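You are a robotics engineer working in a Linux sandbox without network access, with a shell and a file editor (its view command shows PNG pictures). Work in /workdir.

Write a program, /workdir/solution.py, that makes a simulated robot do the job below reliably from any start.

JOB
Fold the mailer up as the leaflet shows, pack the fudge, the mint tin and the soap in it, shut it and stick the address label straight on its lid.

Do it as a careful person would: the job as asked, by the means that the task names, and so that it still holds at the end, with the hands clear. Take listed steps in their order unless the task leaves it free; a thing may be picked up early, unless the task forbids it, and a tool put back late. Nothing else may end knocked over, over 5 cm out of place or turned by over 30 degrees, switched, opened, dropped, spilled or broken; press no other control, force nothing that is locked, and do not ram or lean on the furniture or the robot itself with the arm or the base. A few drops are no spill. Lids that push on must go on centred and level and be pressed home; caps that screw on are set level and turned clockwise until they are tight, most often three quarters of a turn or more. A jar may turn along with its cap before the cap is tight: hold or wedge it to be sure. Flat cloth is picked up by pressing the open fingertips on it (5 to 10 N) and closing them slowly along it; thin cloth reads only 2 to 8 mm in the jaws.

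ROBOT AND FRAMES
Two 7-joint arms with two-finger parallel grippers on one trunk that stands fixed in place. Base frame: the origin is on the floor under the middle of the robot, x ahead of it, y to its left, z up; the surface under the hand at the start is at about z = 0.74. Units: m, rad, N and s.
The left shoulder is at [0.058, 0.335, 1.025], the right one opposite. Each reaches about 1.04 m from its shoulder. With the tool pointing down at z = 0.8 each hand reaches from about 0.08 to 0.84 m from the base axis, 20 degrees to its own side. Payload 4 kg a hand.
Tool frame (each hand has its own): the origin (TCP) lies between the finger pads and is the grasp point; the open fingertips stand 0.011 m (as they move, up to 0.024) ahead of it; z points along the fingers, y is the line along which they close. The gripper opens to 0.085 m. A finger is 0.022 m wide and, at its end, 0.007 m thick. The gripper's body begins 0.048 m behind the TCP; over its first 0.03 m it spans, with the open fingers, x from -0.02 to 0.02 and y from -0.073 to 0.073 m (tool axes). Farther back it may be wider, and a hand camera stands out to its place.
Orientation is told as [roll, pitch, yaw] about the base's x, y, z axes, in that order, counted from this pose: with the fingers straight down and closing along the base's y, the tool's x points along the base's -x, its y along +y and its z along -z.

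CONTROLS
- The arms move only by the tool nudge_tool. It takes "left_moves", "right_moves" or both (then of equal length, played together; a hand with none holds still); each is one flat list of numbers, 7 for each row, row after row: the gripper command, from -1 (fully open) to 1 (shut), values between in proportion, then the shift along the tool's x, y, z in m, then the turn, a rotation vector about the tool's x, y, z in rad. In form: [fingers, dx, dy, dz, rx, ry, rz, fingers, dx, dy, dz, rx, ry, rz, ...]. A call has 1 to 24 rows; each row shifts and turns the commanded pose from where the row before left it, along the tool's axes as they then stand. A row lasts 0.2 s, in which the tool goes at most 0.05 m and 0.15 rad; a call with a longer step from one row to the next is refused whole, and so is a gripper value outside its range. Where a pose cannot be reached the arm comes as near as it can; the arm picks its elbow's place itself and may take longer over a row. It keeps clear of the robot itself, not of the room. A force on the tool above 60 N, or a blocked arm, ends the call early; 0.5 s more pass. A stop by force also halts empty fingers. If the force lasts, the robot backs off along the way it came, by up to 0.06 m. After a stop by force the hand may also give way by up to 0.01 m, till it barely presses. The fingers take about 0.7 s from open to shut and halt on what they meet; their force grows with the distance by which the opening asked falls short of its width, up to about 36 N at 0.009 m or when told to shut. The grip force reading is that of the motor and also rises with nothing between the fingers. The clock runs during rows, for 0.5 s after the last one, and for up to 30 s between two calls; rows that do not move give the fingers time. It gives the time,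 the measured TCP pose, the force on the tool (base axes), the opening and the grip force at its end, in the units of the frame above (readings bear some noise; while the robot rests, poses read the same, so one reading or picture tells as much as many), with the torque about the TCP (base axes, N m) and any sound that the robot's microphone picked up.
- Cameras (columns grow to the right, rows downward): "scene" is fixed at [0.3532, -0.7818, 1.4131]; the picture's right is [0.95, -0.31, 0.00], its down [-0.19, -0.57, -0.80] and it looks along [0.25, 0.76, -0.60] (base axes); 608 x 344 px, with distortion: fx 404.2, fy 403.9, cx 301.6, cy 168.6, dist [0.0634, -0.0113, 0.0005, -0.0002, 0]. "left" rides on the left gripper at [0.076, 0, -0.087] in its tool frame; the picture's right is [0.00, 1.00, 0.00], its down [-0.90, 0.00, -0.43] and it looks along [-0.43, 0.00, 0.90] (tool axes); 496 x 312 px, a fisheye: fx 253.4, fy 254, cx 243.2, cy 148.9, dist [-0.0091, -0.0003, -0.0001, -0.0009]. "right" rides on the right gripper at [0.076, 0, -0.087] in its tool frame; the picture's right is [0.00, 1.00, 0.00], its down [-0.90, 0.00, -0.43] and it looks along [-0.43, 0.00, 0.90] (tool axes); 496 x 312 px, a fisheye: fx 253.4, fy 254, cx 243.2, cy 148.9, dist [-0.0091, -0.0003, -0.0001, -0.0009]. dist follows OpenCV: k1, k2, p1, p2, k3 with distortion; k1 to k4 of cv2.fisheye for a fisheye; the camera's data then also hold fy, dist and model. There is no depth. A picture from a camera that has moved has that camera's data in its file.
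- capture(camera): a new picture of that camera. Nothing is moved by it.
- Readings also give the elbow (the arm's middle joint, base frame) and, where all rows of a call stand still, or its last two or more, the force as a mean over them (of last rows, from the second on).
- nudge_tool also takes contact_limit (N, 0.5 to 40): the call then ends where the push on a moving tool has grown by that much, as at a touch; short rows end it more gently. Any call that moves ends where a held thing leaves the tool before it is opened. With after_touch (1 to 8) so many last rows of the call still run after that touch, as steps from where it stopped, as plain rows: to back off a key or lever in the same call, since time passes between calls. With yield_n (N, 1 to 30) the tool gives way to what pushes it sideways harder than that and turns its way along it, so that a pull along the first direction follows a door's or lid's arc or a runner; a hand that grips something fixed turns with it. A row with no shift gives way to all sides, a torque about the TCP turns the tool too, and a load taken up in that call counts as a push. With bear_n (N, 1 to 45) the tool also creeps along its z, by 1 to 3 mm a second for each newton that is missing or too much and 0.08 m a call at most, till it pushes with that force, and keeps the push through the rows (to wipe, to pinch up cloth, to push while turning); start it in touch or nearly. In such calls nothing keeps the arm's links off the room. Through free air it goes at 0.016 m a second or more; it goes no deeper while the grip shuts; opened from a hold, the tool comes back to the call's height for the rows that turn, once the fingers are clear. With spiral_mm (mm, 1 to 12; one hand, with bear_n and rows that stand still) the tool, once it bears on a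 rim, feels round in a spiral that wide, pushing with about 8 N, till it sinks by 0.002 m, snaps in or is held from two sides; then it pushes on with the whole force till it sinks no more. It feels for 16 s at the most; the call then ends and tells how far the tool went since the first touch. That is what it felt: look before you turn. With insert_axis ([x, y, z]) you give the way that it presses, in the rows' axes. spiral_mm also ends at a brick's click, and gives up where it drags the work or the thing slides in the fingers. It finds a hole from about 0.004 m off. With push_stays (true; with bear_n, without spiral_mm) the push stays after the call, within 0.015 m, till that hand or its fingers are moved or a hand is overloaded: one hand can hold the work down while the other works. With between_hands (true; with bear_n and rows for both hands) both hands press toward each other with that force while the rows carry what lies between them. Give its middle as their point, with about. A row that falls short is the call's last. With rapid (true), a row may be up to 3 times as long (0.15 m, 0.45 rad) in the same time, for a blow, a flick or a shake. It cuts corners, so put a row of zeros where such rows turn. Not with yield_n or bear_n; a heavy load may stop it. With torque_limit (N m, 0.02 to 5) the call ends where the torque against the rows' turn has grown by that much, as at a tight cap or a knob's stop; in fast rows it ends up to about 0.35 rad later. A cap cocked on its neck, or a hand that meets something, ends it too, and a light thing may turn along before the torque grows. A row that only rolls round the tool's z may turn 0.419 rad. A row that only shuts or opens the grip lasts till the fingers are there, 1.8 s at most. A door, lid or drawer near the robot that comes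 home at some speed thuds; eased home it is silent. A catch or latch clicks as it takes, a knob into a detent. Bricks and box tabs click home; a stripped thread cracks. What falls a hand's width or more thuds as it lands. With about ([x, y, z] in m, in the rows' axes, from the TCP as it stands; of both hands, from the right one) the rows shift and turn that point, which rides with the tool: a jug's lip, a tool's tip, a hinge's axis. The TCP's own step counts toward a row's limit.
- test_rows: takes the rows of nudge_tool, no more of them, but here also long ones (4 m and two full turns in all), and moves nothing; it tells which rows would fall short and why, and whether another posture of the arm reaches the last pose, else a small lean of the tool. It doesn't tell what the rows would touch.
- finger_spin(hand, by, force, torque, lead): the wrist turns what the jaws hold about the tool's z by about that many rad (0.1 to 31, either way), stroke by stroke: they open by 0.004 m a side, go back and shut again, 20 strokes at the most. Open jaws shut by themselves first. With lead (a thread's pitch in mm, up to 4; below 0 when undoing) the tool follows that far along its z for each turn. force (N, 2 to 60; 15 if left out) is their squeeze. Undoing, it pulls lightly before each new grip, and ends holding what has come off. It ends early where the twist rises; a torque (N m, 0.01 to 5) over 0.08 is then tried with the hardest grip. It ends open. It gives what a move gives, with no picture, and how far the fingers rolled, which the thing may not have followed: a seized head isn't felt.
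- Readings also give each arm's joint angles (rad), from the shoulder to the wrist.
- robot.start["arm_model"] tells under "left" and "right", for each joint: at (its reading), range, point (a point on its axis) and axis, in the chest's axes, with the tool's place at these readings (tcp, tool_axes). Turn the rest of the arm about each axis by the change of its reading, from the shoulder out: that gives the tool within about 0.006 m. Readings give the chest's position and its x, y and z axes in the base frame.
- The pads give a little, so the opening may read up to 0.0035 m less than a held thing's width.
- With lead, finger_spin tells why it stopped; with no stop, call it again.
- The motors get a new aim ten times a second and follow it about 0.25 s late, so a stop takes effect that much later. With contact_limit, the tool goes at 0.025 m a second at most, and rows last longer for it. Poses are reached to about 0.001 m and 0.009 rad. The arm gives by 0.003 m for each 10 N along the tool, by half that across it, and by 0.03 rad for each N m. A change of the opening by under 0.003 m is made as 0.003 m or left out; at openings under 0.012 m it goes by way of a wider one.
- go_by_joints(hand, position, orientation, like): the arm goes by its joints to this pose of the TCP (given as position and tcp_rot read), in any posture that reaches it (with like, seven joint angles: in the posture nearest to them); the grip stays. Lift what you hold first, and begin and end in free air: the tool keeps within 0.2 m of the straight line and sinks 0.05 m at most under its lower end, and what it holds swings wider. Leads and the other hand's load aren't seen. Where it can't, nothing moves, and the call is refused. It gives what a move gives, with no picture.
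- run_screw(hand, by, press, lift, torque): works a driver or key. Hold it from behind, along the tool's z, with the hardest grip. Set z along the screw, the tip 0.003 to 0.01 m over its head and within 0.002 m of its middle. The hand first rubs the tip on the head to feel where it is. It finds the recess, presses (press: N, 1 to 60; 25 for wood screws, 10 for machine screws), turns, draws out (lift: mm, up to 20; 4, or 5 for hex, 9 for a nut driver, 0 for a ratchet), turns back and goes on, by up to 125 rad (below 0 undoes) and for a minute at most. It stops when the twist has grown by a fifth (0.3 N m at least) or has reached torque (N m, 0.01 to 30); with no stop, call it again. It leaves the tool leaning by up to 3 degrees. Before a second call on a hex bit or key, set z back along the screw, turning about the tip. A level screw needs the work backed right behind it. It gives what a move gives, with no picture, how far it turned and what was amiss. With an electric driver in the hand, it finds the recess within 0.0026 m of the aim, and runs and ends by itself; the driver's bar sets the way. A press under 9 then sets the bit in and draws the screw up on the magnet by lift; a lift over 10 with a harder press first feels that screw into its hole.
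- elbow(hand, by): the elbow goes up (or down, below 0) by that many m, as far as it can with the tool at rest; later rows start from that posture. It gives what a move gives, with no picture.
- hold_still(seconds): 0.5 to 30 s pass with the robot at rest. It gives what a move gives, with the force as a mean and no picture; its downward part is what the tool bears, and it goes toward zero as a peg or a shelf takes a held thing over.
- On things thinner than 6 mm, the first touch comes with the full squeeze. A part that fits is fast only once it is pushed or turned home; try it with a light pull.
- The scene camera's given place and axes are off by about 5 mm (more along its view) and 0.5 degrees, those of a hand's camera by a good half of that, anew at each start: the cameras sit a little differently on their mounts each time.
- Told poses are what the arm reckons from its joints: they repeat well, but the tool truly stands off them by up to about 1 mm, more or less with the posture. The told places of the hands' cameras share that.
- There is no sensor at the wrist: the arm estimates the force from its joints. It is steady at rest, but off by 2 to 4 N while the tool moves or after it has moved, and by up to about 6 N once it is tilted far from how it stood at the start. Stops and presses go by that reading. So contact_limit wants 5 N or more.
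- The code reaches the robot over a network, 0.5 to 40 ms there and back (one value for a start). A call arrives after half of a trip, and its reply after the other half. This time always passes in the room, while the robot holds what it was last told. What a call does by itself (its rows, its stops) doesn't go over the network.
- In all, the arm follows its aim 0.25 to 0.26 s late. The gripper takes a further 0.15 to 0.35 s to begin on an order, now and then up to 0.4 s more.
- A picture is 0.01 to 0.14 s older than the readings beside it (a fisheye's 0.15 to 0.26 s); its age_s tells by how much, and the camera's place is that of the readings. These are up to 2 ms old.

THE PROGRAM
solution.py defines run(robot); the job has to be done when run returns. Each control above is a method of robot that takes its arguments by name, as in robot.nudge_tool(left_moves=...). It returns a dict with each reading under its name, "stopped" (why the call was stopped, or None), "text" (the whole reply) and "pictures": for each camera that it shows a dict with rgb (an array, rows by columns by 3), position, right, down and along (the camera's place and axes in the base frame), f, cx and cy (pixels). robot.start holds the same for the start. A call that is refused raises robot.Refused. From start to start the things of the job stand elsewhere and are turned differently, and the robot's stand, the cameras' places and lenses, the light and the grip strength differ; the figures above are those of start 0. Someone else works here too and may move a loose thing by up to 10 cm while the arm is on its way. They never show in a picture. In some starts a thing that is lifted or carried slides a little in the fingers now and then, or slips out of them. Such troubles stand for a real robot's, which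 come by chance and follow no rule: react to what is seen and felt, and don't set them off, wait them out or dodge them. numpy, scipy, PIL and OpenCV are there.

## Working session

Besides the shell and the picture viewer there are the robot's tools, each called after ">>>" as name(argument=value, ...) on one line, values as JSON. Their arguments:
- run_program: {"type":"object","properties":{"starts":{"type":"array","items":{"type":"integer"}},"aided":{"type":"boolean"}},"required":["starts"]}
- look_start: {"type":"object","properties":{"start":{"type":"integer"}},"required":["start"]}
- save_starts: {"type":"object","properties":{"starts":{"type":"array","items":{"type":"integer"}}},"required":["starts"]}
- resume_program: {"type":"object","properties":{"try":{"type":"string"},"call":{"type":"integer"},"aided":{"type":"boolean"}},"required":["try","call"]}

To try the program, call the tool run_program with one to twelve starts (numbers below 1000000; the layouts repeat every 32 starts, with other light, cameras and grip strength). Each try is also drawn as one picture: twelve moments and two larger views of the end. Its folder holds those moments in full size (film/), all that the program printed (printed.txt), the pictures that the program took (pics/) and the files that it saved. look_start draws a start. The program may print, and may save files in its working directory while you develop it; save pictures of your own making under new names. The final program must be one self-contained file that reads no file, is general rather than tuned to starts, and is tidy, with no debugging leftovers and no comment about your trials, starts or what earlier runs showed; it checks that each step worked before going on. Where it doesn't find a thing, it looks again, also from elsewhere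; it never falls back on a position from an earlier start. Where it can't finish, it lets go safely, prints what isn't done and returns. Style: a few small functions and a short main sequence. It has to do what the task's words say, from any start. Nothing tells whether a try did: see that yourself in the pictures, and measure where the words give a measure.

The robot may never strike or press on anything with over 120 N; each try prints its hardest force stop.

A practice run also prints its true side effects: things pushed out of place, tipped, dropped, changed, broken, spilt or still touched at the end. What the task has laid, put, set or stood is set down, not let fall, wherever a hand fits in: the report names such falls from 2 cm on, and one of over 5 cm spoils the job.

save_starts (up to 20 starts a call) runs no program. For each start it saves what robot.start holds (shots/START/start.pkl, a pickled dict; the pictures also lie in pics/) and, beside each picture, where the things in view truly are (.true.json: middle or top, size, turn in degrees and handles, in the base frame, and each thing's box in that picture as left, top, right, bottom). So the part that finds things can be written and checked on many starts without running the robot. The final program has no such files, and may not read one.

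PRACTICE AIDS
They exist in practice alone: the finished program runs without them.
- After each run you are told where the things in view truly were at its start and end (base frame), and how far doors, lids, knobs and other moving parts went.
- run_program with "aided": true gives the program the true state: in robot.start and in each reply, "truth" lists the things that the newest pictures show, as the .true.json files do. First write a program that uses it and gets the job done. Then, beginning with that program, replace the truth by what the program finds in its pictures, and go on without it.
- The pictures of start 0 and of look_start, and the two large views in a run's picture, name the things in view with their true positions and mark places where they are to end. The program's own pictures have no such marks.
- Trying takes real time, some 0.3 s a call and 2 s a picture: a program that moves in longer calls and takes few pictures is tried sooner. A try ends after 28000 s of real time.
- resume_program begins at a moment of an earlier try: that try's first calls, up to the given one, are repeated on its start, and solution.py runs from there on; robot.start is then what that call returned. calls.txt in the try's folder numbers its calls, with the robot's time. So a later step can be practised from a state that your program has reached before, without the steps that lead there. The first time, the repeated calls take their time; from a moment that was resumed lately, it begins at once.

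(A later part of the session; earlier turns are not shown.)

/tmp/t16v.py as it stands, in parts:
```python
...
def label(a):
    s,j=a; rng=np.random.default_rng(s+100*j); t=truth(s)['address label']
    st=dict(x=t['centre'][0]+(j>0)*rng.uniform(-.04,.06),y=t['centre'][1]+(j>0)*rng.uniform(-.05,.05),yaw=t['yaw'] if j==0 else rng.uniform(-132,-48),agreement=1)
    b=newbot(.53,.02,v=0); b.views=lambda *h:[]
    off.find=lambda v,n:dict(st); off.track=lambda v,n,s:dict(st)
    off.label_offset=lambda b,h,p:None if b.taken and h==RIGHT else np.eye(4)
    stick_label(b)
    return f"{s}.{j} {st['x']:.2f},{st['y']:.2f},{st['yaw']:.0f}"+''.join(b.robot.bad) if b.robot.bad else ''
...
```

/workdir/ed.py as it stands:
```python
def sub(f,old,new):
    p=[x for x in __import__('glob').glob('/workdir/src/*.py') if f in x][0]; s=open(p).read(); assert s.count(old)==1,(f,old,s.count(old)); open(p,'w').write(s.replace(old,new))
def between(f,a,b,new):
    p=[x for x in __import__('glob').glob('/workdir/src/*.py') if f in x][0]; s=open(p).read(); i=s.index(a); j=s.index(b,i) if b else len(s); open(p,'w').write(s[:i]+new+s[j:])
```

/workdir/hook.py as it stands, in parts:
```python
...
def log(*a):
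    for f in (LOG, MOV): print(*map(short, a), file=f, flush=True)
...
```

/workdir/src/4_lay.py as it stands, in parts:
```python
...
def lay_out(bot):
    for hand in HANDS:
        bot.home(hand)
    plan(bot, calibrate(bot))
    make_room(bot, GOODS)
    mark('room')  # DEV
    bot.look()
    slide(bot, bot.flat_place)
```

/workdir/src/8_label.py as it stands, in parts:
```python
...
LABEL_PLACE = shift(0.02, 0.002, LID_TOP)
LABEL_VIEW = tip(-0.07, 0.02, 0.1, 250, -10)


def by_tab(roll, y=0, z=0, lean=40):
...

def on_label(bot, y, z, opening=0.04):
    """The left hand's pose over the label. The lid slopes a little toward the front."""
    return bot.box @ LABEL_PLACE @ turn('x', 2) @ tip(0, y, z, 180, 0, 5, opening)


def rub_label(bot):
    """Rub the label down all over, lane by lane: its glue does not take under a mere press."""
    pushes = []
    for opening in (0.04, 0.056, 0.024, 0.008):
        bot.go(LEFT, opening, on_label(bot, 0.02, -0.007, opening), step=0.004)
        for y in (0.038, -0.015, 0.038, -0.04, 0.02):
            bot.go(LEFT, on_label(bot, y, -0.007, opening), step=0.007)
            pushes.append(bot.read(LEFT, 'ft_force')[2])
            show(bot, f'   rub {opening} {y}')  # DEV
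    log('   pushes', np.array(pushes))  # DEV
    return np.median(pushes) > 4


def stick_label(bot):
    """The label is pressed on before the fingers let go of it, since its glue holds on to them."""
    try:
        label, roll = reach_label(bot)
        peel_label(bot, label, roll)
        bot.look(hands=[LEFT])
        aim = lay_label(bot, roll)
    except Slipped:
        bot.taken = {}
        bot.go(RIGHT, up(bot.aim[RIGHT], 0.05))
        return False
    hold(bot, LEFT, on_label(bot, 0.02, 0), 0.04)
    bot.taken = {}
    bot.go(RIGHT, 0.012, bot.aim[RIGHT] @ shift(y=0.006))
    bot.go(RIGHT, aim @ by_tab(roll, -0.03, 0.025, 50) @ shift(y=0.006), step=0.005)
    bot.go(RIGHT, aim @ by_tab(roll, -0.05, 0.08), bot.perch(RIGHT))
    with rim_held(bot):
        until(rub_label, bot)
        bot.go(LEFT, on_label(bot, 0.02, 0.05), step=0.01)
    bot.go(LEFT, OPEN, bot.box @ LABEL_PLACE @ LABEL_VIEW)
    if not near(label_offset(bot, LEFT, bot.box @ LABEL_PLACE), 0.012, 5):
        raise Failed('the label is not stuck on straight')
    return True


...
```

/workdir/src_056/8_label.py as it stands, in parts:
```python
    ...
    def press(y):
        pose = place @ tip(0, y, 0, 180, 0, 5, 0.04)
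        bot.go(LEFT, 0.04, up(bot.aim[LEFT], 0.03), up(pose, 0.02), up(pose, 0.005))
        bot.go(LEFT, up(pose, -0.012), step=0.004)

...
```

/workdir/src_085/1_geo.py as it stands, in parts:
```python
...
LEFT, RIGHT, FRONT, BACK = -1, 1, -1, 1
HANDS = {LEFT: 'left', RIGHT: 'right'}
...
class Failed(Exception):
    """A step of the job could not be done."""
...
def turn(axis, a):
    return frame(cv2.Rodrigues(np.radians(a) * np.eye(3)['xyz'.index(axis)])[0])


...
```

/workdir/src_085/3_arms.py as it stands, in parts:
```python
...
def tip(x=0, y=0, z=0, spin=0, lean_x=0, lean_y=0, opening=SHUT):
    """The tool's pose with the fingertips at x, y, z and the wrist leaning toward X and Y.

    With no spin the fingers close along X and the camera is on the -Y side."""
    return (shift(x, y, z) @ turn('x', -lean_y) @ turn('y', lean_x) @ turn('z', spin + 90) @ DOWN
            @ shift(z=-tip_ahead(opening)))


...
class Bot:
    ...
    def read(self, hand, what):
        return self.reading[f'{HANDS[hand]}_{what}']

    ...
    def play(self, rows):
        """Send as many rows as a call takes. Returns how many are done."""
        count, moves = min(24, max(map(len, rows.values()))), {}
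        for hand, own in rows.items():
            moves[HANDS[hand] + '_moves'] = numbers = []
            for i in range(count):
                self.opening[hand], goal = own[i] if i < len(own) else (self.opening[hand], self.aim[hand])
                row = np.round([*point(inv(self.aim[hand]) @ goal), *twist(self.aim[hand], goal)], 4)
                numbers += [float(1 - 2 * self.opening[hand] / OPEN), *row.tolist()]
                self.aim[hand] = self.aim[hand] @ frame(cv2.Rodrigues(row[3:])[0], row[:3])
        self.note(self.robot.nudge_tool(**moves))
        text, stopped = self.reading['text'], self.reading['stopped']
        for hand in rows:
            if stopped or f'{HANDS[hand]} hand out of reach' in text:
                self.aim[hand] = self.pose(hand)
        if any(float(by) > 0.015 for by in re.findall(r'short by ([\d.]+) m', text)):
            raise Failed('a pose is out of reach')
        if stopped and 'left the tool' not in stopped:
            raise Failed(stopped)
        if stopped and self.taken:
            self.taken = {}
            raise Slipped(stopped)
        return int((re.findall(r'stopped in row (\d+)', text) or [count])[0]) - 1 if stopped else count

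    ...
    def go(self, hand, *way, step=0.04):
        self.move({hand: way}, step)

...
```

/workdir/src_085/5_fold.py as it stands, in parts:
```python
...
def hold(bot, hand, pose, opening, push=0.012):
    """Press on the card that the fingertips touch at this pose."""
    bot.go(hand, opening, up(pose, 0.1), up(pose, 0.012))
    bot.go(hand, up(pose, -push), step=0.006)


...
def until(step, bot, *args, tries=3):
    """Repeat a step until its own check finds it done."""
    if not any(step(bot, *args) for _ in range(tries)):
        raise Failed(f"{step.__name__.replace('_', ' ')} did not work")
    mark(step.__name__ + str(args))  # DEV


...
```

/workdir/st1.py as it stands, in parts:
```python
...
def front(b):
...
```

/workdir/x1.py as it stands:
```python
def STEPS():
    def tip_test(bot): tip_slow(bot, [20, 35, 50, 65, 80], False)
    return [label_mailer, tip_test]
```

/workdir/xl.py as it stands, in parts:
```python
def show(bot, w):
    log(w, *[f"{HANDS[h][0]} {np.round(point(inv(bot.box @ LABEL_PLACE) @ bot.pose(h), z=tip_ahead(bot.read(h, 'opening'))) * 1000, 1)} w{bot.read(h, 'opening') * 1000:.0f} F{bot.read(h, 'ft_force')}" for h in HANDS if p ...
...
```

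```bash
cd /workdir && grep 'rim_held' runs/105_start313/moves.txt | sed 's/ J[-0-9.,]*//g' | cut -c1-150; ./ll 300 | grep 'rub 0' | sed 's/.* r \[/r [/' | cut -c1-60 | head -12; grep 'shut_lid' runs/084_start313/moves.txt | sed 's/ J[-0-9.,]*//g' | cut -c1-150 | head -4
```

```text
549 rim_held:1041<__enter__:141 t981 r:e0,-0,1 F-1,1,0 w60 g0
550 rim_held:1041<__enter__:141 t986 r:e-1,1,-0 F-1,2,1 w60 g0
551 rim_held:1042<__enter__:141 t987 r:e1,2,12 F-3,-2,23 w62 g6
578 rim_held:1044<__exit__:148 t1041 r:e2,1,10 F1,-1,1 w60 g0
r [78.2 -5.9 -1.1] w62 F[-2.8, -2.3, 23.7] [([0.538, 0.005, 
r [78.2 -5.9 -1.1] w62 F[-3.0, -2.3, 23.9] [([0.533, 0.005, 
r [78.3 -5.9 -1.1] w62 F[-2.6, -2.3, 23.6] [([0.538, 0.005, 
r [78.2 -5.8 -1.1] w62 F[-2.9, -2.3, 23.9] [([0.533, 0.005, 
r [78.3 -5.8 -1.1] w62 F[-2.5, -2.2, 23.5] [([0.535, 0.005, 
r [78.3 -5.8 -1.1] w62 F[-2.4, -2.2, 23.6] [([0.538, 0.005, 
r [78.3 -5.7 -1.2] w62 F[-2.7, -2.2, 23.7] [([0.533, 0.005, 
r [78.3 -5.7 -1.1] w62 F[-2.4, -2.2, 23.6] [([0.538, 0.005, 
r [78.3 -5.7 -1.2] w62 F[-2.7, -2.3, 23.9] [([0.533, 0.005, 
r [78.3 -5.7 -1.2] w62 F[-2.4, -2.2, 23.5] [([0.535, 0.005, 
r [78.4 -5.7 -1.1] w60 F[1.0, -0.4, 4.8] [([0.546, 0.008, 0.
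r [78.5 -5.8 -1.4] w60 F[-0.2, 0.0, 4.7] [([0.539, 0.008, 0.
497 shut_lid:1032<<genexpr>:886 t872 l:e0,0,-1 F1,-0,-0 w45 g0 r:e0,-0,-0 F-1,1,-1 w60 g0
498 shut_lid:1032<<genexpr>:886 t876 r:e-2,-0,-1 F0,0,2 w60 g0
499 shut_lid:1034<<genexpr>:886 t877 r:e-1,1,12 F-3,-1,23 w62 g7
500 shut_lid:1035<<genexpr>:886 t879 l:e-1,-0,1 F1,-2,4 w45 g1 T=127 Lid=9
```

```bash
cd /workdir && grep -n 'left the tool' runs/105_start313/log.txt | cut -c1-160;  cat runs/084_*/log.txt runs/079_*/log.txt | grep 'left the tool' | sed 's/.*>> [0-9]* //; s/row [0-9]*//; s/: the held.*//' | sort | uniq -c | sort -rn
```

```text
16:   >> 564 rub_label:1181 stopped in row 1 (left hand): the held thing left the tool; the commanded pose is now the measured one
     25 press_label:1126 stopped in  (left hand)
     22 press_label:1143 stopped in  (left hand)
     12 shut_lid:1041 stopped in  (right hand)
     12 fold_ears:785 stopped in  (left hand)
     12 fold_ears:772 stopped in  (right hand)
     12 fold_ears:772 stopped in  (left hand)
     10 shut_lid:1026 stopped in  (right hand)
     10 fold_ears:785 stopped in  (right hand)
      2 stick_label:1165 stopped in  (left hand)
      1 stick_label:1148 stopped in  (left hand)
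      1 pick:598 stopped in  (left hand)
      1 pack:944 stopped in  (left hand)
      1 pack:935 stopped in  (left hand)
      1 pack:930 stopped in  (left hand)
```

```bash
cd /workdir; python3 - <<'E'
from ed import *
sub('3_', "        for hand in rows:\n            if stopped or", "        for hand in HANDS:\n            if stopped or")
between('8_', "def on_label(bot", "def stick_label", '''def on_label(bot, x, y, z):
    """The left hand's pose over the label. The lid slopes a little toward the front."""
    return bot.box @ LABEL_PLACE @ turn('x', 2) @ tip(x, y, z, 180, 0, 3, SPREAD)


def rub_label(bot):
    """Rub the label down all over, from back to front: its glue does not take under a mere press."""
    strokes = [(x, y) for y in np.linspace(0.032, -0.04, 7) for x in (-0.015, 0.015)] + [(0, -0.04), (0, 0)]
    pushes = []
    for x, y in strokes:
        bot.go(LEFT, on_label(bot, x, y, -0.007), step=0.006)
        pushes.append(bot.read(LEFT, 'ft_force')[2])
        show(bot, f'   rub {x} {y:.3f}')  # DEV
    log('   pushes', np.array(pushes))  # DEV
    bot.go(LEFT, on_label(bot, 0, 0, 0.05), step=0.01)
    if np.median(pushes) < 4:
        raise Failed('the label is not rubbed down')


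''')
sub('8_', "hold(bot, LEFT, on_label(bot, 0.02, 0), 0.04)", "hold(bot, LEFT, on_label(bot, 0, 0.025, 0), SPREAD)")
sub('8_', "        until(rub_label, bot)\n        bot.go(LEFT, on_label(bot, 0.02, 0.05), step=0.01)\n", "        rub_label(bot)\n")
sub('8_', "LABEL_VIEW = tip(-0.07, 0.02, 0.1, 250, -10)\n", "LABEL_VIEW = tip(-0.07, 0.02, 0.1, 250, -10)\nSPREAD = 0.03  # of the fingers that rub the label down\n")
E
./mk2 resume=084_start313:516 xl.py x1.py
```

```text
1356 lines
```

>>> resume_program(try="084_start313", call=516, aided=true)

```text
start 313: the program ran to its end; ended at 1072 s after 83 calls; force stops 0; side effects: none; picture: runs/106_start313/film.png
truly, at the start (base frame, m): mailer middle [0.53, 0.167, 0.741], turned -140.0 degrees; fudge middle [0.514, 0.49, 0.748], turned -5.0 degrees; mailer inside top [0.532, 0.164, 0.743], turned -140.0 degrees; mint tin middle [0.672, 0.433, 0.748], turned -62.0 degrees; soap middle [0.423, 0.365, 0.748], turned -6.0 degrees; address label middle [0.577, -0.295, 0.816], turned -80.0 degrees; mailer right inner wall middle [0.37, 0.033, 0.741], turned to 0.0 degrees (shut 90.0, open 0.0); mailer right wall top middle [0.399, 0.057, 0.741], turned to -0.0 degrees (shut 90.0, open 0.0); mailer right outer wall middle [0.428, 0.081, 0.741], turned to -0.0 degrees (shut 90.0, open 0.0); mailer right back ear middle [0.496, 0.018, 0.741], turned to 0.0 degrees (shut 90.0, open 0.0); mailer right front ear middle [0.377, 0.159, 0.741], turned to -0.0 degrees (shut 90.0, open 0.0); mailer right lid wing middle [0.563, -0.048, 0.741], turned to 0.0 degrees (shut 90.0, open 0.0); mailer back wall middle [0.59, 0.095, 0.741], turned to -0.0 degrees (shut 90.0, open 0.0); mailer left front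 ear middle [0.563, 0.315, 0.741], turned to -0.0 degrees (shut 90.0, open 0.0); mailer front wall middle [0.469, 0.238, 0.741], turned to 0.0 degrees (shut 90.0, open 0.0); mailer lid middle [0.649, 0.025, 0.741], turned to -0.0 degrees (shut 90.0, open 0.0)
truly, at the end (base frame, m): address label middle [0.537, -0.001, 0.811], turned -92.0 degrees
truly, parts that move: mailer right inner wall turns from 90 (shut) to 0 (open) degrees: 0 at the start, 0 to 89.4 on the way, 89.4 at the end; mailer right wall top turns from 90 (shut) to 0 (open) degrees: -0 at the start, -0 to 90.7 on the way, 90 at the end; mailer right outer wall turns from 90 (shut) to 0 (open) degrees: -0 at the start, -0 to 90.4 on the way, 89.6 at the end; mailer right back ear turns from 90 (shut) to 0 (open) degrees: 0 at the start, 0 to 0 on the way, 0 at the end; mailer right front ear turns from 90 (shut) to 0 (open) degrees: -0 at the start, -0 to -0 on the way, -0 at the end; mailer right lid wing turns from 90 (shut) to 0 (open) degrees: 0 at the start, 0 to 91.9 on the way, 91.8 at the end; mailer back wall turns from 90 (shut) to 0 (open) degrees: -0 at the start, -0 to 91.1 on the way, 90.5 at the end; mailer left front ear turns from 90 (shut) to 0 (open) degrees: -0 at the start, -0 to -0 on the way, -0 at the end
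```

```bash
cd /workdir && ./ll 300 | sed 's/ r \[[^]]*\] w[0-9]*//' | cut -c1-190 | tail -n +5
```

```text
   label off {x:0.5341 y:0.00568 z:-0.0043 yaw:-93.06 agreement:0.8913} [535.5   4.7 811.5] -1.567 [[0.533, 0.005, 0.81], -91.0, 2]
   rub -0.015 0.032 l [-10.5  32.    0.2] w30 F[-0.4, -6.0, 10.1] F[-0.7, -1.3, 4.1] [([0.535, 0.006, 0.81], -91.0, 2, [0.808, 0.812])] [([0.536, 0.024, 0.808], 91.5)]
   rub 0.015 0.032 l [10.2 35.3  0.1] w31 F[3.5, 5.3, 12.8] F[-0.2, -3.5, 4.0] [([0.536, 0.002, 0.81], -92.0, 2, [0.809, 0.812])] [([0.537, 0.022, 0.809], 91.5)]
   rub -0.015 0.020 l [-10.1  22.2  -0.5] w30 F[3.9, -5.3, 10.0] F[0.5, -1.6, 5.0] [([0.534, 0.004, 0.81], -92.0, 2, [0.808, 0.812])] [([0.536, 0.023, 0.808], 91.2)]
   rub 0.015 0.020 l [12.9 23.  -0.6] w31 F[2.3, 1.5, 12.8] F[0.6, -1.6, 4.8] [([0.534, 0.001, 0.81], -92.0, 2, [0.808, 0.812])] [([0.536, 0.023, 0.808], 91.3)]
   rub -0.015 0.008 l [-10.8  11.2  -0.4] w31 F[3.8, -5.8, 10.4] F[1.1, -1.1, 1.9] [([0.526, 0.017, 0.81], -91.0, 2, [0.808, 0.812])] [([0.528, 0.04, 0.808], 91.2)]
   rub 0.015 0.008 l [10.1 11.5 -0.5] w27 F[1.4, 7.2, 11.7] F[0.8, -1.8, 2.3] [([0.526, 0.001, 0.81], -92.0, 2, [0.808, 0.812])] [([0.529, 0.023, 0.808], 91.2)]
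   rub -0.015 -0.004 l [-13.5  -2.1  -0.7] w30 F[3.0, -2.7, 9.3] F[-0.1, -0.3, 2.2] [([0.52, 0.011, 0.81], -91.0, 2, [0.808, 0.812])] [([0.522, 0.033, 0.808], 91.2)]
   rub 0.015 -0.004 l [ 9.5 -1.3 -0.8] w31 F[1.4, 5.0, 12.0] F[0.0, -3.2, 4.2] [([0.52, -0.002, 0.81], -92.0, 2, [0.808, 0.812])] [([0.523, 0.021, 0.808], 91.2)]
   rub -0.015 -0.016 l [-10.8 -14.   -1.3] w30 F[3.7, -7.2, 9.0] F[-0.2, -0.3, 4.9] [([0.518, 0.0, 0.81], -91.0, 2, [0.808, 0.812])] [([0.52, 0.023, 0.808], 91.2)]
   rub 0.015 -0.016 l [  9.7 -13.6  -1.2] w31 F[-1.4, 5.4, 12.4] F[0.1, -1.9, 4.5] [([0.518, -0.003, 0.81], -91.0, 2, [0.808, 0.812])] [([0.52, 0.022, 0.808], 91.3)]
   rub -0.015 -0.028 l [-11.1 -25.6  -1.6] w30 F[4.7, -5.7, 11.2] F[0.1, 0.5, 4.2] [([0.511, 0.01, 0.81], -91.0, 2, [0.808, 0.812])] [([0.514, 0.036, 0.808], 91.2)]
   rub 0.015 -0.028 l [ 11.6 -25.2  -1.4] w27 F[3.2, 3.8, 14.2] F[0.7, -1.7, 6.5] [([0.511, -0.005, 0.81], -92.0, 2, [0.808, 0.812])] [([0.514, 0.021, 0.808], 91.3)]
   rub -0.015 -0.040 l [-13.2 -37.6  -1.9] w26 F[3.5, -5.1, 12.2] F[0.1, 1.0, 2.7] [([0.505, 0.006, 0.81], -92.0, 2, [0.808, 0.812])] [([0.508, 0.031, 0.808], 91.2)]
   rub 0.015 -0.040 l [ 11.2 -37.7  -1.7] w31 F[1.5, 4.2, 14.0] F[-0.1, -2.5, 3.4] [([0.506, -0.005, 0.81], -92.0, 2, [0.808, 0.812])] [([0.508, 0.021, 0.808], 91.3)]
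   rub 0 -0.040 l [  4.4 -39.3  -1.7] w27 F[1.7, -5.9, 10.0] F[0.6, 0.9, 2.0] [([0.504, 0.0, 0.81], -91.0, 2, [0.808, 0.812])] [([0.507, 0.025, 0.808], 91.3)]
   rub 0 0.000 l [ 1.5 -2.4 -1.6] w26 F[-5.6, -2.7, 10.5] F[0.6, 0.7, 2.2] [([0.541, 0.002, 0.81], -91.0, 2, [0.808, 0.812])] [([0.543, 0.027, 0.808], 91.5)]
   pushes [10.1 12.8 10.  12.8 10.4 11.7  9.3 12.   9.  12.4 11.2 14.2 12.2 14.  10.  10.5]
   label off {x:0.5422 y:0.002465 z:-0.0043 yaw:-93.02 agreement:0.9891} [535.5   4.7 811.5] -1.523 [[0.541, 0.002, 0.81], -91.0, 2]
== stick_label() call 576 t1029
== label_mailer call 576 t1029
20 [('address label', [0.571, -0.001, 0.826], 17, [0.811, 0.84]), ('mailer lid', [0.573, 0.024, 0.823], None, None)]
35 [('address label', [0.594, -0.001, 0.832], 31, [0.806, 0.857]), ('mailer lid', [0.595, 0.024, 0.829], None, None)]
50 [('address label', [0.616, -0.002, 0.832], 45, [0.796, 0.867]), ('mailer lid', [0.617, 0.024, 0.829], None, None)]
65 [('address label', [0.638, -0.002, 0.827], 59, [0.784, 0.87]), ('mailer lid', [0.638, 0.023, 0.824], None, None)]
80 [('address label', [0.66, -0.003, 0.816], 75, [0.768, 0.865]), ('mailer lid', [0.659, 0.023, 0.814], None, None)]
let go l [-219.6   -1.4   67.9] w50 F[0.9, -1.6, 0.8] F[1.2, -0.1, 1.0] [([0.537, -0.001, 0.811], -92.0, 1, [0.81, 0.812])] [([0.539, 0.025, 0.81], 90.4)]
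== tip_test call 593 t1059
== end call 599 t1072
real 303.4
```

```bash
cd /workdir && ls && cat src/8_label* && cat src/7_shut* && cat src/9_main*
```

```text
base.py
chk.py
clear.py
col.py
dev.py
e1.py
e10.py
e2.py
e3.py
e4.py
e5.py
e6.py
e7.py
e8.py
e9.py
e_label1_full.py
e_label2.py
e_pack.py
ed.py
ev.py
ev2.py
final_082.py
final_085.py
fo.py
hook.py
last.py
lg
lg2
ll
log.txt
map32.py
mg.py
mk
mk2
mock.py
mock2.py
model.py
mv
mv0.py
off.py
outline.py
peek.py
pics
pk.py
rl.py
runs
sh2.py
sheet.py
shots
shots.pkl
solution.py
src
src_055
src_056
src_062
src_064
src_078
src_082
src_084
src_085
st1.py
start0
t1.py
t10.py
t11.py
t12.py
t13.py
t14.py
t15.py
t16.py
t17.py
t18.py
t19.py
t2.py
t20.py
t21.py
t22.py
t23.py
t3.py
t4.py
t5.py
t6.py
t7.py
t8.py
t9.py
v
view.py
x1.py
x2.py
xl.py


# ---------------------------------------------------------------- labelling

LABEL_PLACE = shift(0.02, 0.002, LID_TOP)
LABEL_VIEW = tip(-0.07, 0.02, 0.1, 250, -10)
SPREAD = 0.03  # of the fingers that rub the label down


def by_tab(roll, y=0, z=0, lean=40):
    """The right hand's pose on the label's front edge, in the label's frame."""
    return tip(0, y - 0.037, z, -90, roll, -lean)


def reach_label(bot):
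    """Bring the open right hand just above the label's free edge. Returns the label's frame and the hand's roll."""
    for _ in range(4):
        state, views = locate(bot, 'label', RIGHT), []
        for yaw in (120, 210):
            outlook = on_table(state['x'], state['y'], yaw) @ tip(0, 0.06, FEEDER_HEIGHT + 0.1)
            bot.go(RIGHT, OPEN, leaning(RIGHT, outlook))
            views += bot.views(RIGHT)
        state = best([track(views, 'label', dict(state, yaw=wrap(state['yaw'], -180, 180)))], 0.7)
        log('   label', state, TR.get('address label'))  # DEV
        if state:
            label = up(on_table(**state), FEEDER_HEIGHT)
            roll = max((0, 10, -10, 20, -20, 30), key=lambda roll: min(stretch(RIGHT, label @ by_tab(roll)), 0.285))
            above = label @ by_tab(roll, 0, 0.08)
            bot.go(RIGHT, 0.03, above, label @ by_tab(roll, -0.01, 0.03))
            if near(label_offset(bot, RIGHT, label), 0.008, 8):
                return label, roll
            bot.go(RIGHT, above)
    raise Failed('the label is not seen')


def label_offset(bot, hand, place):
    """How far off this place the hand sees the label lying, as a frame. None if it sees no label there."""
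    x, y, z = point(place)
    state = dict(x=x, y=y, z=z - TABLE - FEEDER_HEIGHT, yaw=np.degrees(np.arctan2(place[1, 0], place[0, 0])))
    state = track(bot.views(hand), 'label', state)
    log('   label off', state, point(place) * 1000, (inv(place) @ on_table(**state))[1, 0] * 57.3, [TR['address label'][k] for k in ('centre', 'yaw', 'tilt')] if TR else '')  # DEV
    return inv(place) @ up(on_table(**state), z - TABLE) if state['agreement'] > 0.35 else None


def near(offset, distance, angle):
    return offset is not None and norm(point(offset)) < distance and abs(offset[1, 0]) < sin(angle)


def peel_label(bot, label, roll):
    """Pinch the label's free edge and peel it off the feeder."""
    pose = label @ by_tab(roll)
    bot.go(RIGHT, back(pose, 0.015), back(pose, 0.015), pose, step=0.01)
    bot.go(RIGHT, 0.016)
    bot.go(RIGHT, SHUT, pose @ shift(y=0.008), pose @ shift(y=0.008), SHUT)
    bot.taken = {RIGHT: pose}
    way = [label @ by_tab(roll, y, z) for y, z in ((0.005, 0.015), (0.007, 0.03), (0.02, 0.06), (0.03, 0.11))]
    bot.go(RIGHT, *way, step=0.005)
    if near(label_offset(bot, RIGHT, label), 0.012, 10):
        raise Slipped('the label is still on the feeder')


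def lay_label(bot, roll):
    """Set the hanging label's far edge on the lid and lower the rest, anew until it lies straight."""
    place = aim = bot.box @ LABEL_PLACE
    for last in (False, False, True):
        way = [aim @ by_tab(roll, 0.087 * (1 - cos(a)), 0.087 * sin(a), np.interp(a, [35, 65], [50, 40]))
               for a in (65, 50, 35, 20, 7)]
        bot.go(RIGHT, up(way[0], 0.04), step=0.025)
        bot.go(RIGHT, *way, step=0.01)
        bot.go(LEFT, OPEN, place @ LABEL_VIEW)
        offset = label_offset(bot, LEFT, place)
        if offset is not None:
            offset[1, 3] = max(offset[1, 3], 0)  # it can slide out of the fingers, but not into them
            if last or near(offset, 0.007, 3.5):
                return aim
            aim = place @ inv(place @ offset) @ aim
        bot.park(LEFT)
        bot.go(RIGHT, *way[::-1], up(way[0], 0.04), step=0.01)
    raise Slipped('the label is not in the hand')


def on_label(bot, x, y, z):
    """The left hand's pose over the label. The lid slopes a little toward the front."""
    return bot.box @ LABEL_PLACE @ turn('x', 2) @ tip(x, y, z, 180, 0, 3, SPREAD)


def rub_label(bot):
    """Rub the label down all over, from back to front: its glue does not take under a mere press."""
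    strokes = [(x, y) for y in np.linspace(0.032, -0.04, 7) for x in (-0.015, 0.015)] + [(0, -0.04), (0, 0)]
    pushes = []
    for x, y in strokes:
        bot.go(LEFT, on_label(bot, x, y, -0.007), step=0.006)
        pushes.append(bot.read(LEFT, 'ft_force')[2])
        show(bot, f'   rub {x} {y:.3f}')  # DEV
    log('   pushes', np.array(pushes))  # DEV
    bot.go(LEFT, on_label(bot, 0, 0, 0.05), step=0.01)
    if np.median(pushes) < 4:
        raise Failed('the label is not rubbed down')


def stick_label(bot):
    """The label is pressed on before the fingers let go of it, since its glue holds on to them."""
    try:
        label, roll = reach_label(bot)
        peel_label(bot, label, roll)
        bot.look(hands=[LEFT])
        aim = lay_label(bot, roll)
    except Slipped:
        bot.taken = {}
        bot.go(RIGHT, up(bot.aim[RIGHT], 0.05))
        return False
    hold(bot, LEFT, on_label(bot, 0, 0.025, 0), SPREAD)
    bot.taken = {}
    bot.go(RIGHT, 0.012, bot.aim[RIGHT] @ shift(y=0.006))
    bot.go(RIGHT, aim @ by_tab(roll, -0.03, 0.025, 50) @ shift(y=0.006), step=0.005)
    bot.go(RIGHT, aim @ by_tab(roll, -0.05, 0.08), bot.perch(RIGHT))
    with rim_held(bot):
        rub_label(bot)
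    bot.go(LEFT, OPEN, bot.box @ LABEL_PLACE @ LABEL_VIEW)
    if not near(label_offset(bot, LEFT, bot.box @ LABEL_PLACE), 0.012, 5):
        raise Failed('the label is not stuck on straight')
    return True


def label_mailer(bot):
    until(stick_label, bot)


# ---------------------------------------------------------------- shutting the lid

LID, FLAP, WINGS = ('lid',), ('flap',), [('wing', side) for side in HANDS]
LID_HINGE, LID_TOP = shift(0, 0.059, 0.07025), 0.0715


def fold_flap(bot):
    """Pinch the flap from the left and roll it forward."""
    def at(a):
        return box @ LID_HINGE @ shift(z=0.1147) @ turn('x', a) @ tip(-0.05, 0, 0.026, 90, -68)

    box, now = bot.box, bot.mailer.get(FLAP, 0)
    clear = box @ tip(-0.24, 0, 0.24, 90, -30)
    bot.go(LEFT, 0.04, clear, back(at(now), 0.08), back(at(now), 0.08), at(now))
    bot.go(LEFT, SHUT)
    bot.go(LEFT, *map(at, np.linspace(now, 105, 15)[1:]))
    bot.wait(SET)
    bot.go(LEFT, *map(at, range(96, 71, -8)))
    bot.go(LEFT, 0.04)
    bot.go(LEFT, back(at(72), 0.12), back(at(0), 0.12), clear)
    bot.mailer[FLAP] = 62
    bot.look(LID, FLAP, hands=[LEFT])
    return bot.mailer[FLAP] > 50


def fold_wing(bot, side):
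    """Sweep one of the lid's wings forward and in."""
    def at(a):
        x, y = 0.087 + 0.045 * cos(a) + 0.009 * sin(a), 0.059 - 0.045 * sin(a) + 0.011 * cos(a)
        heading = turn('z', -side * np.interp(a, [0, 150], [-5, 40]))
        return box @ shift(side * x, y, 0.125) @ heading @ tip(lean_x=side * 60)

    box = bot.box
    bot.go(side, SHUT, back(at(-30), 0.08))
    bot.go(side, at(-30), *map(at, range(-30, 171, 10)))
    bot.wait(SET)
    bot.go(side, *map(at, range(130, 69, -20)), back(at(70), 0.1))
    bot.mailer['wing', side] = 90
    bot.look(LID, ('wing', side), hands=[side])
    return bot.mailer['wing', side] > 80


def clamp_front(bot):
    """Hold the mailer by its front wall, with the left hand."""
    pose = bot.box @ tip(-0.04, -0.059, 0.035, 90, -25)
    bot.go(LEFT, 0.03, back(pose, 0.12), back(pose, 0.06), back(pose, 0.06), pose)
    bot.go(LEFT, SHUT)
    bot.go(LEFT, up(pose, -0.004), step=0.005)


@contextlib.contextmanager
def rim_held(bot):
    """Meanwhile the right hand holds the mailer down by the top of its right wall."""
    clear, rim_top = bot.box @ tip(0.24, -0.03, 0.2, 90, 10), bot.box @ tip(0.1, -0.005, 0.07, 90, 30, opening=0.06)
    bot.go(RIGHT, 0.06, clear, back(rim_top, 0.055), up(rim_top, 0.01))
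    bot.go(RIGHT, up(rim_top, -0.012), step=0.005)
    yield
    bot.go(RIGHT, back(rim_top, 0.1), clear)


def shut_lid(bot):
    """Keep the flap tucked in between the open fingers while they swing the lid down, then press it home."""
    def on_flap(a):
        _, y, z = point(LID_HINGE @ shift(z=0.1147) @ turn('x', a), 0, CARD / 2, 0.04)
        return box @ tip(-0.015, y + gap / 2 + 0.0075 * (a < 90), z, 90, opening=gap)

    def astride(a):
        lid, slope = min(a, 45), min(a, 45) + 38
        r = (gap - CARD / 2 * (sin(slope) + 1 / cos(lid))) / (cos(slope) + sin(slope) * sin(lid) / cos(lid))
        _, y, z = point(turn('x', lid) @ shift(z=0.1147) @ turn('x', 128), 0, CARD / 2, r)
        return box @ LID_HINGE @ turn('x', a - lid) @ tip(-0.015, y + gap / 2, z, 90, opening=gap)

    def on_lid(a, opening=0.072):
        _, y, z = point(LID_HINGE @ turn('x', a), 0, CARD / 2, 0.058)
        return box @ tip(-0.015, y, z, 90, 0, np.interp(a, [70, 78], [-25, 0]), opening) @ shift(y=opening / 2)

    box, gap = bot.box, 0.045
    bot.go(LEFT, gap, up(bot.perch(LEFT), 0.03), up(on_flap(60), 0.04))
    with rim_held(bot):
        bot.go(LEFT, *map(on_flap, range(60, 101, 10)), astride(10))
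        bot.go(LEFT, *map(astride, np.linspace(13, 70, 20)), step=0.01)
        for a, opening in np.linspace((70, gap), (78, 0.072), 7)[1:]:
            bot.go(LEFT, opening, on_lid(a, opening))
        bot.go(LEFT, *map(on_lid, range(80, 91, 2)), up(on_lid(90), -0.01), step=0.005)
        bot.wait(SET)
        bot.go(LEFT, up(on_lid(90), 0.1))
    bot.mailer.update({LID: 90, FLAP: 90})
    bot.look(LID)
    return bot.mailer[LID] > 84


def shut_mailer(bot):
    clamp(bot, RIGHT)
    bot.look(LID, hands=[LEFT])
    until(fold_flap, bot)
    until(fold_wing, bot, LEFT)
    let_go(bot, RIGHT)
    bot.look(LID, FLAP, *WINGS)
    clamp_front(bot)
    bot.look(LID, hands=[RIGHT])
    until(fold_wing, bot, RIGHT)
    let_go(bot, LEFT)
    bot.look(LID, FLAP, *WINGS)
    mark('wings')  # DEV
    until(shut_lid, bot, tries=1)


# ---------------------------------------------------------------- the job

def withdraw(bot):
    """Put back what a hand still carries, let go of the mailer and take the hands clear."""
    for hand in HANDS:
        with contextlib.suppress(Failed, bot.robot.Refused):
            if hand in bot.taken:
                pose = bot.taken.pop(hand)
                bot.go(hand, up(bot.aim[hand], 0.08), up(pose, 0.1), pose, step=0.02)
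                bot.go(hand, bot.opening[hand] + 0.025)
            if point(bot.aim[hand])[2] < TABLE + 0.23:
                let_go(bot, hand)
                bot.go(hand, shift(y=-hand * 0.1) @ bot.aim[hand])
            bot.go(hand, overview(hand))


def run(robot):
    bot = Bot(robot)
    steps = [lay_out, fold_tray, pack_goods, shut_mailer, label_mailer]
    steps = globals().get('STEPS', lambda: steps)()  # DEV
    try:
        while steps:
            steps[0](bot)
            mark(steps[0].__name__)  # DEV
            del steps[0]
    except (Failed, robot.Refused) as why:
        log('FAILED', *[f'{f.name}:{f.lineno}' for f in traceback.extract_tb(sys.exc_info()[2])], why)  # DEV
        print(f'Stopped: {why}. Not done:', ', '.join(step.__name__.replace('_', ' ') for step in steps))
    withdraw(bot)
```

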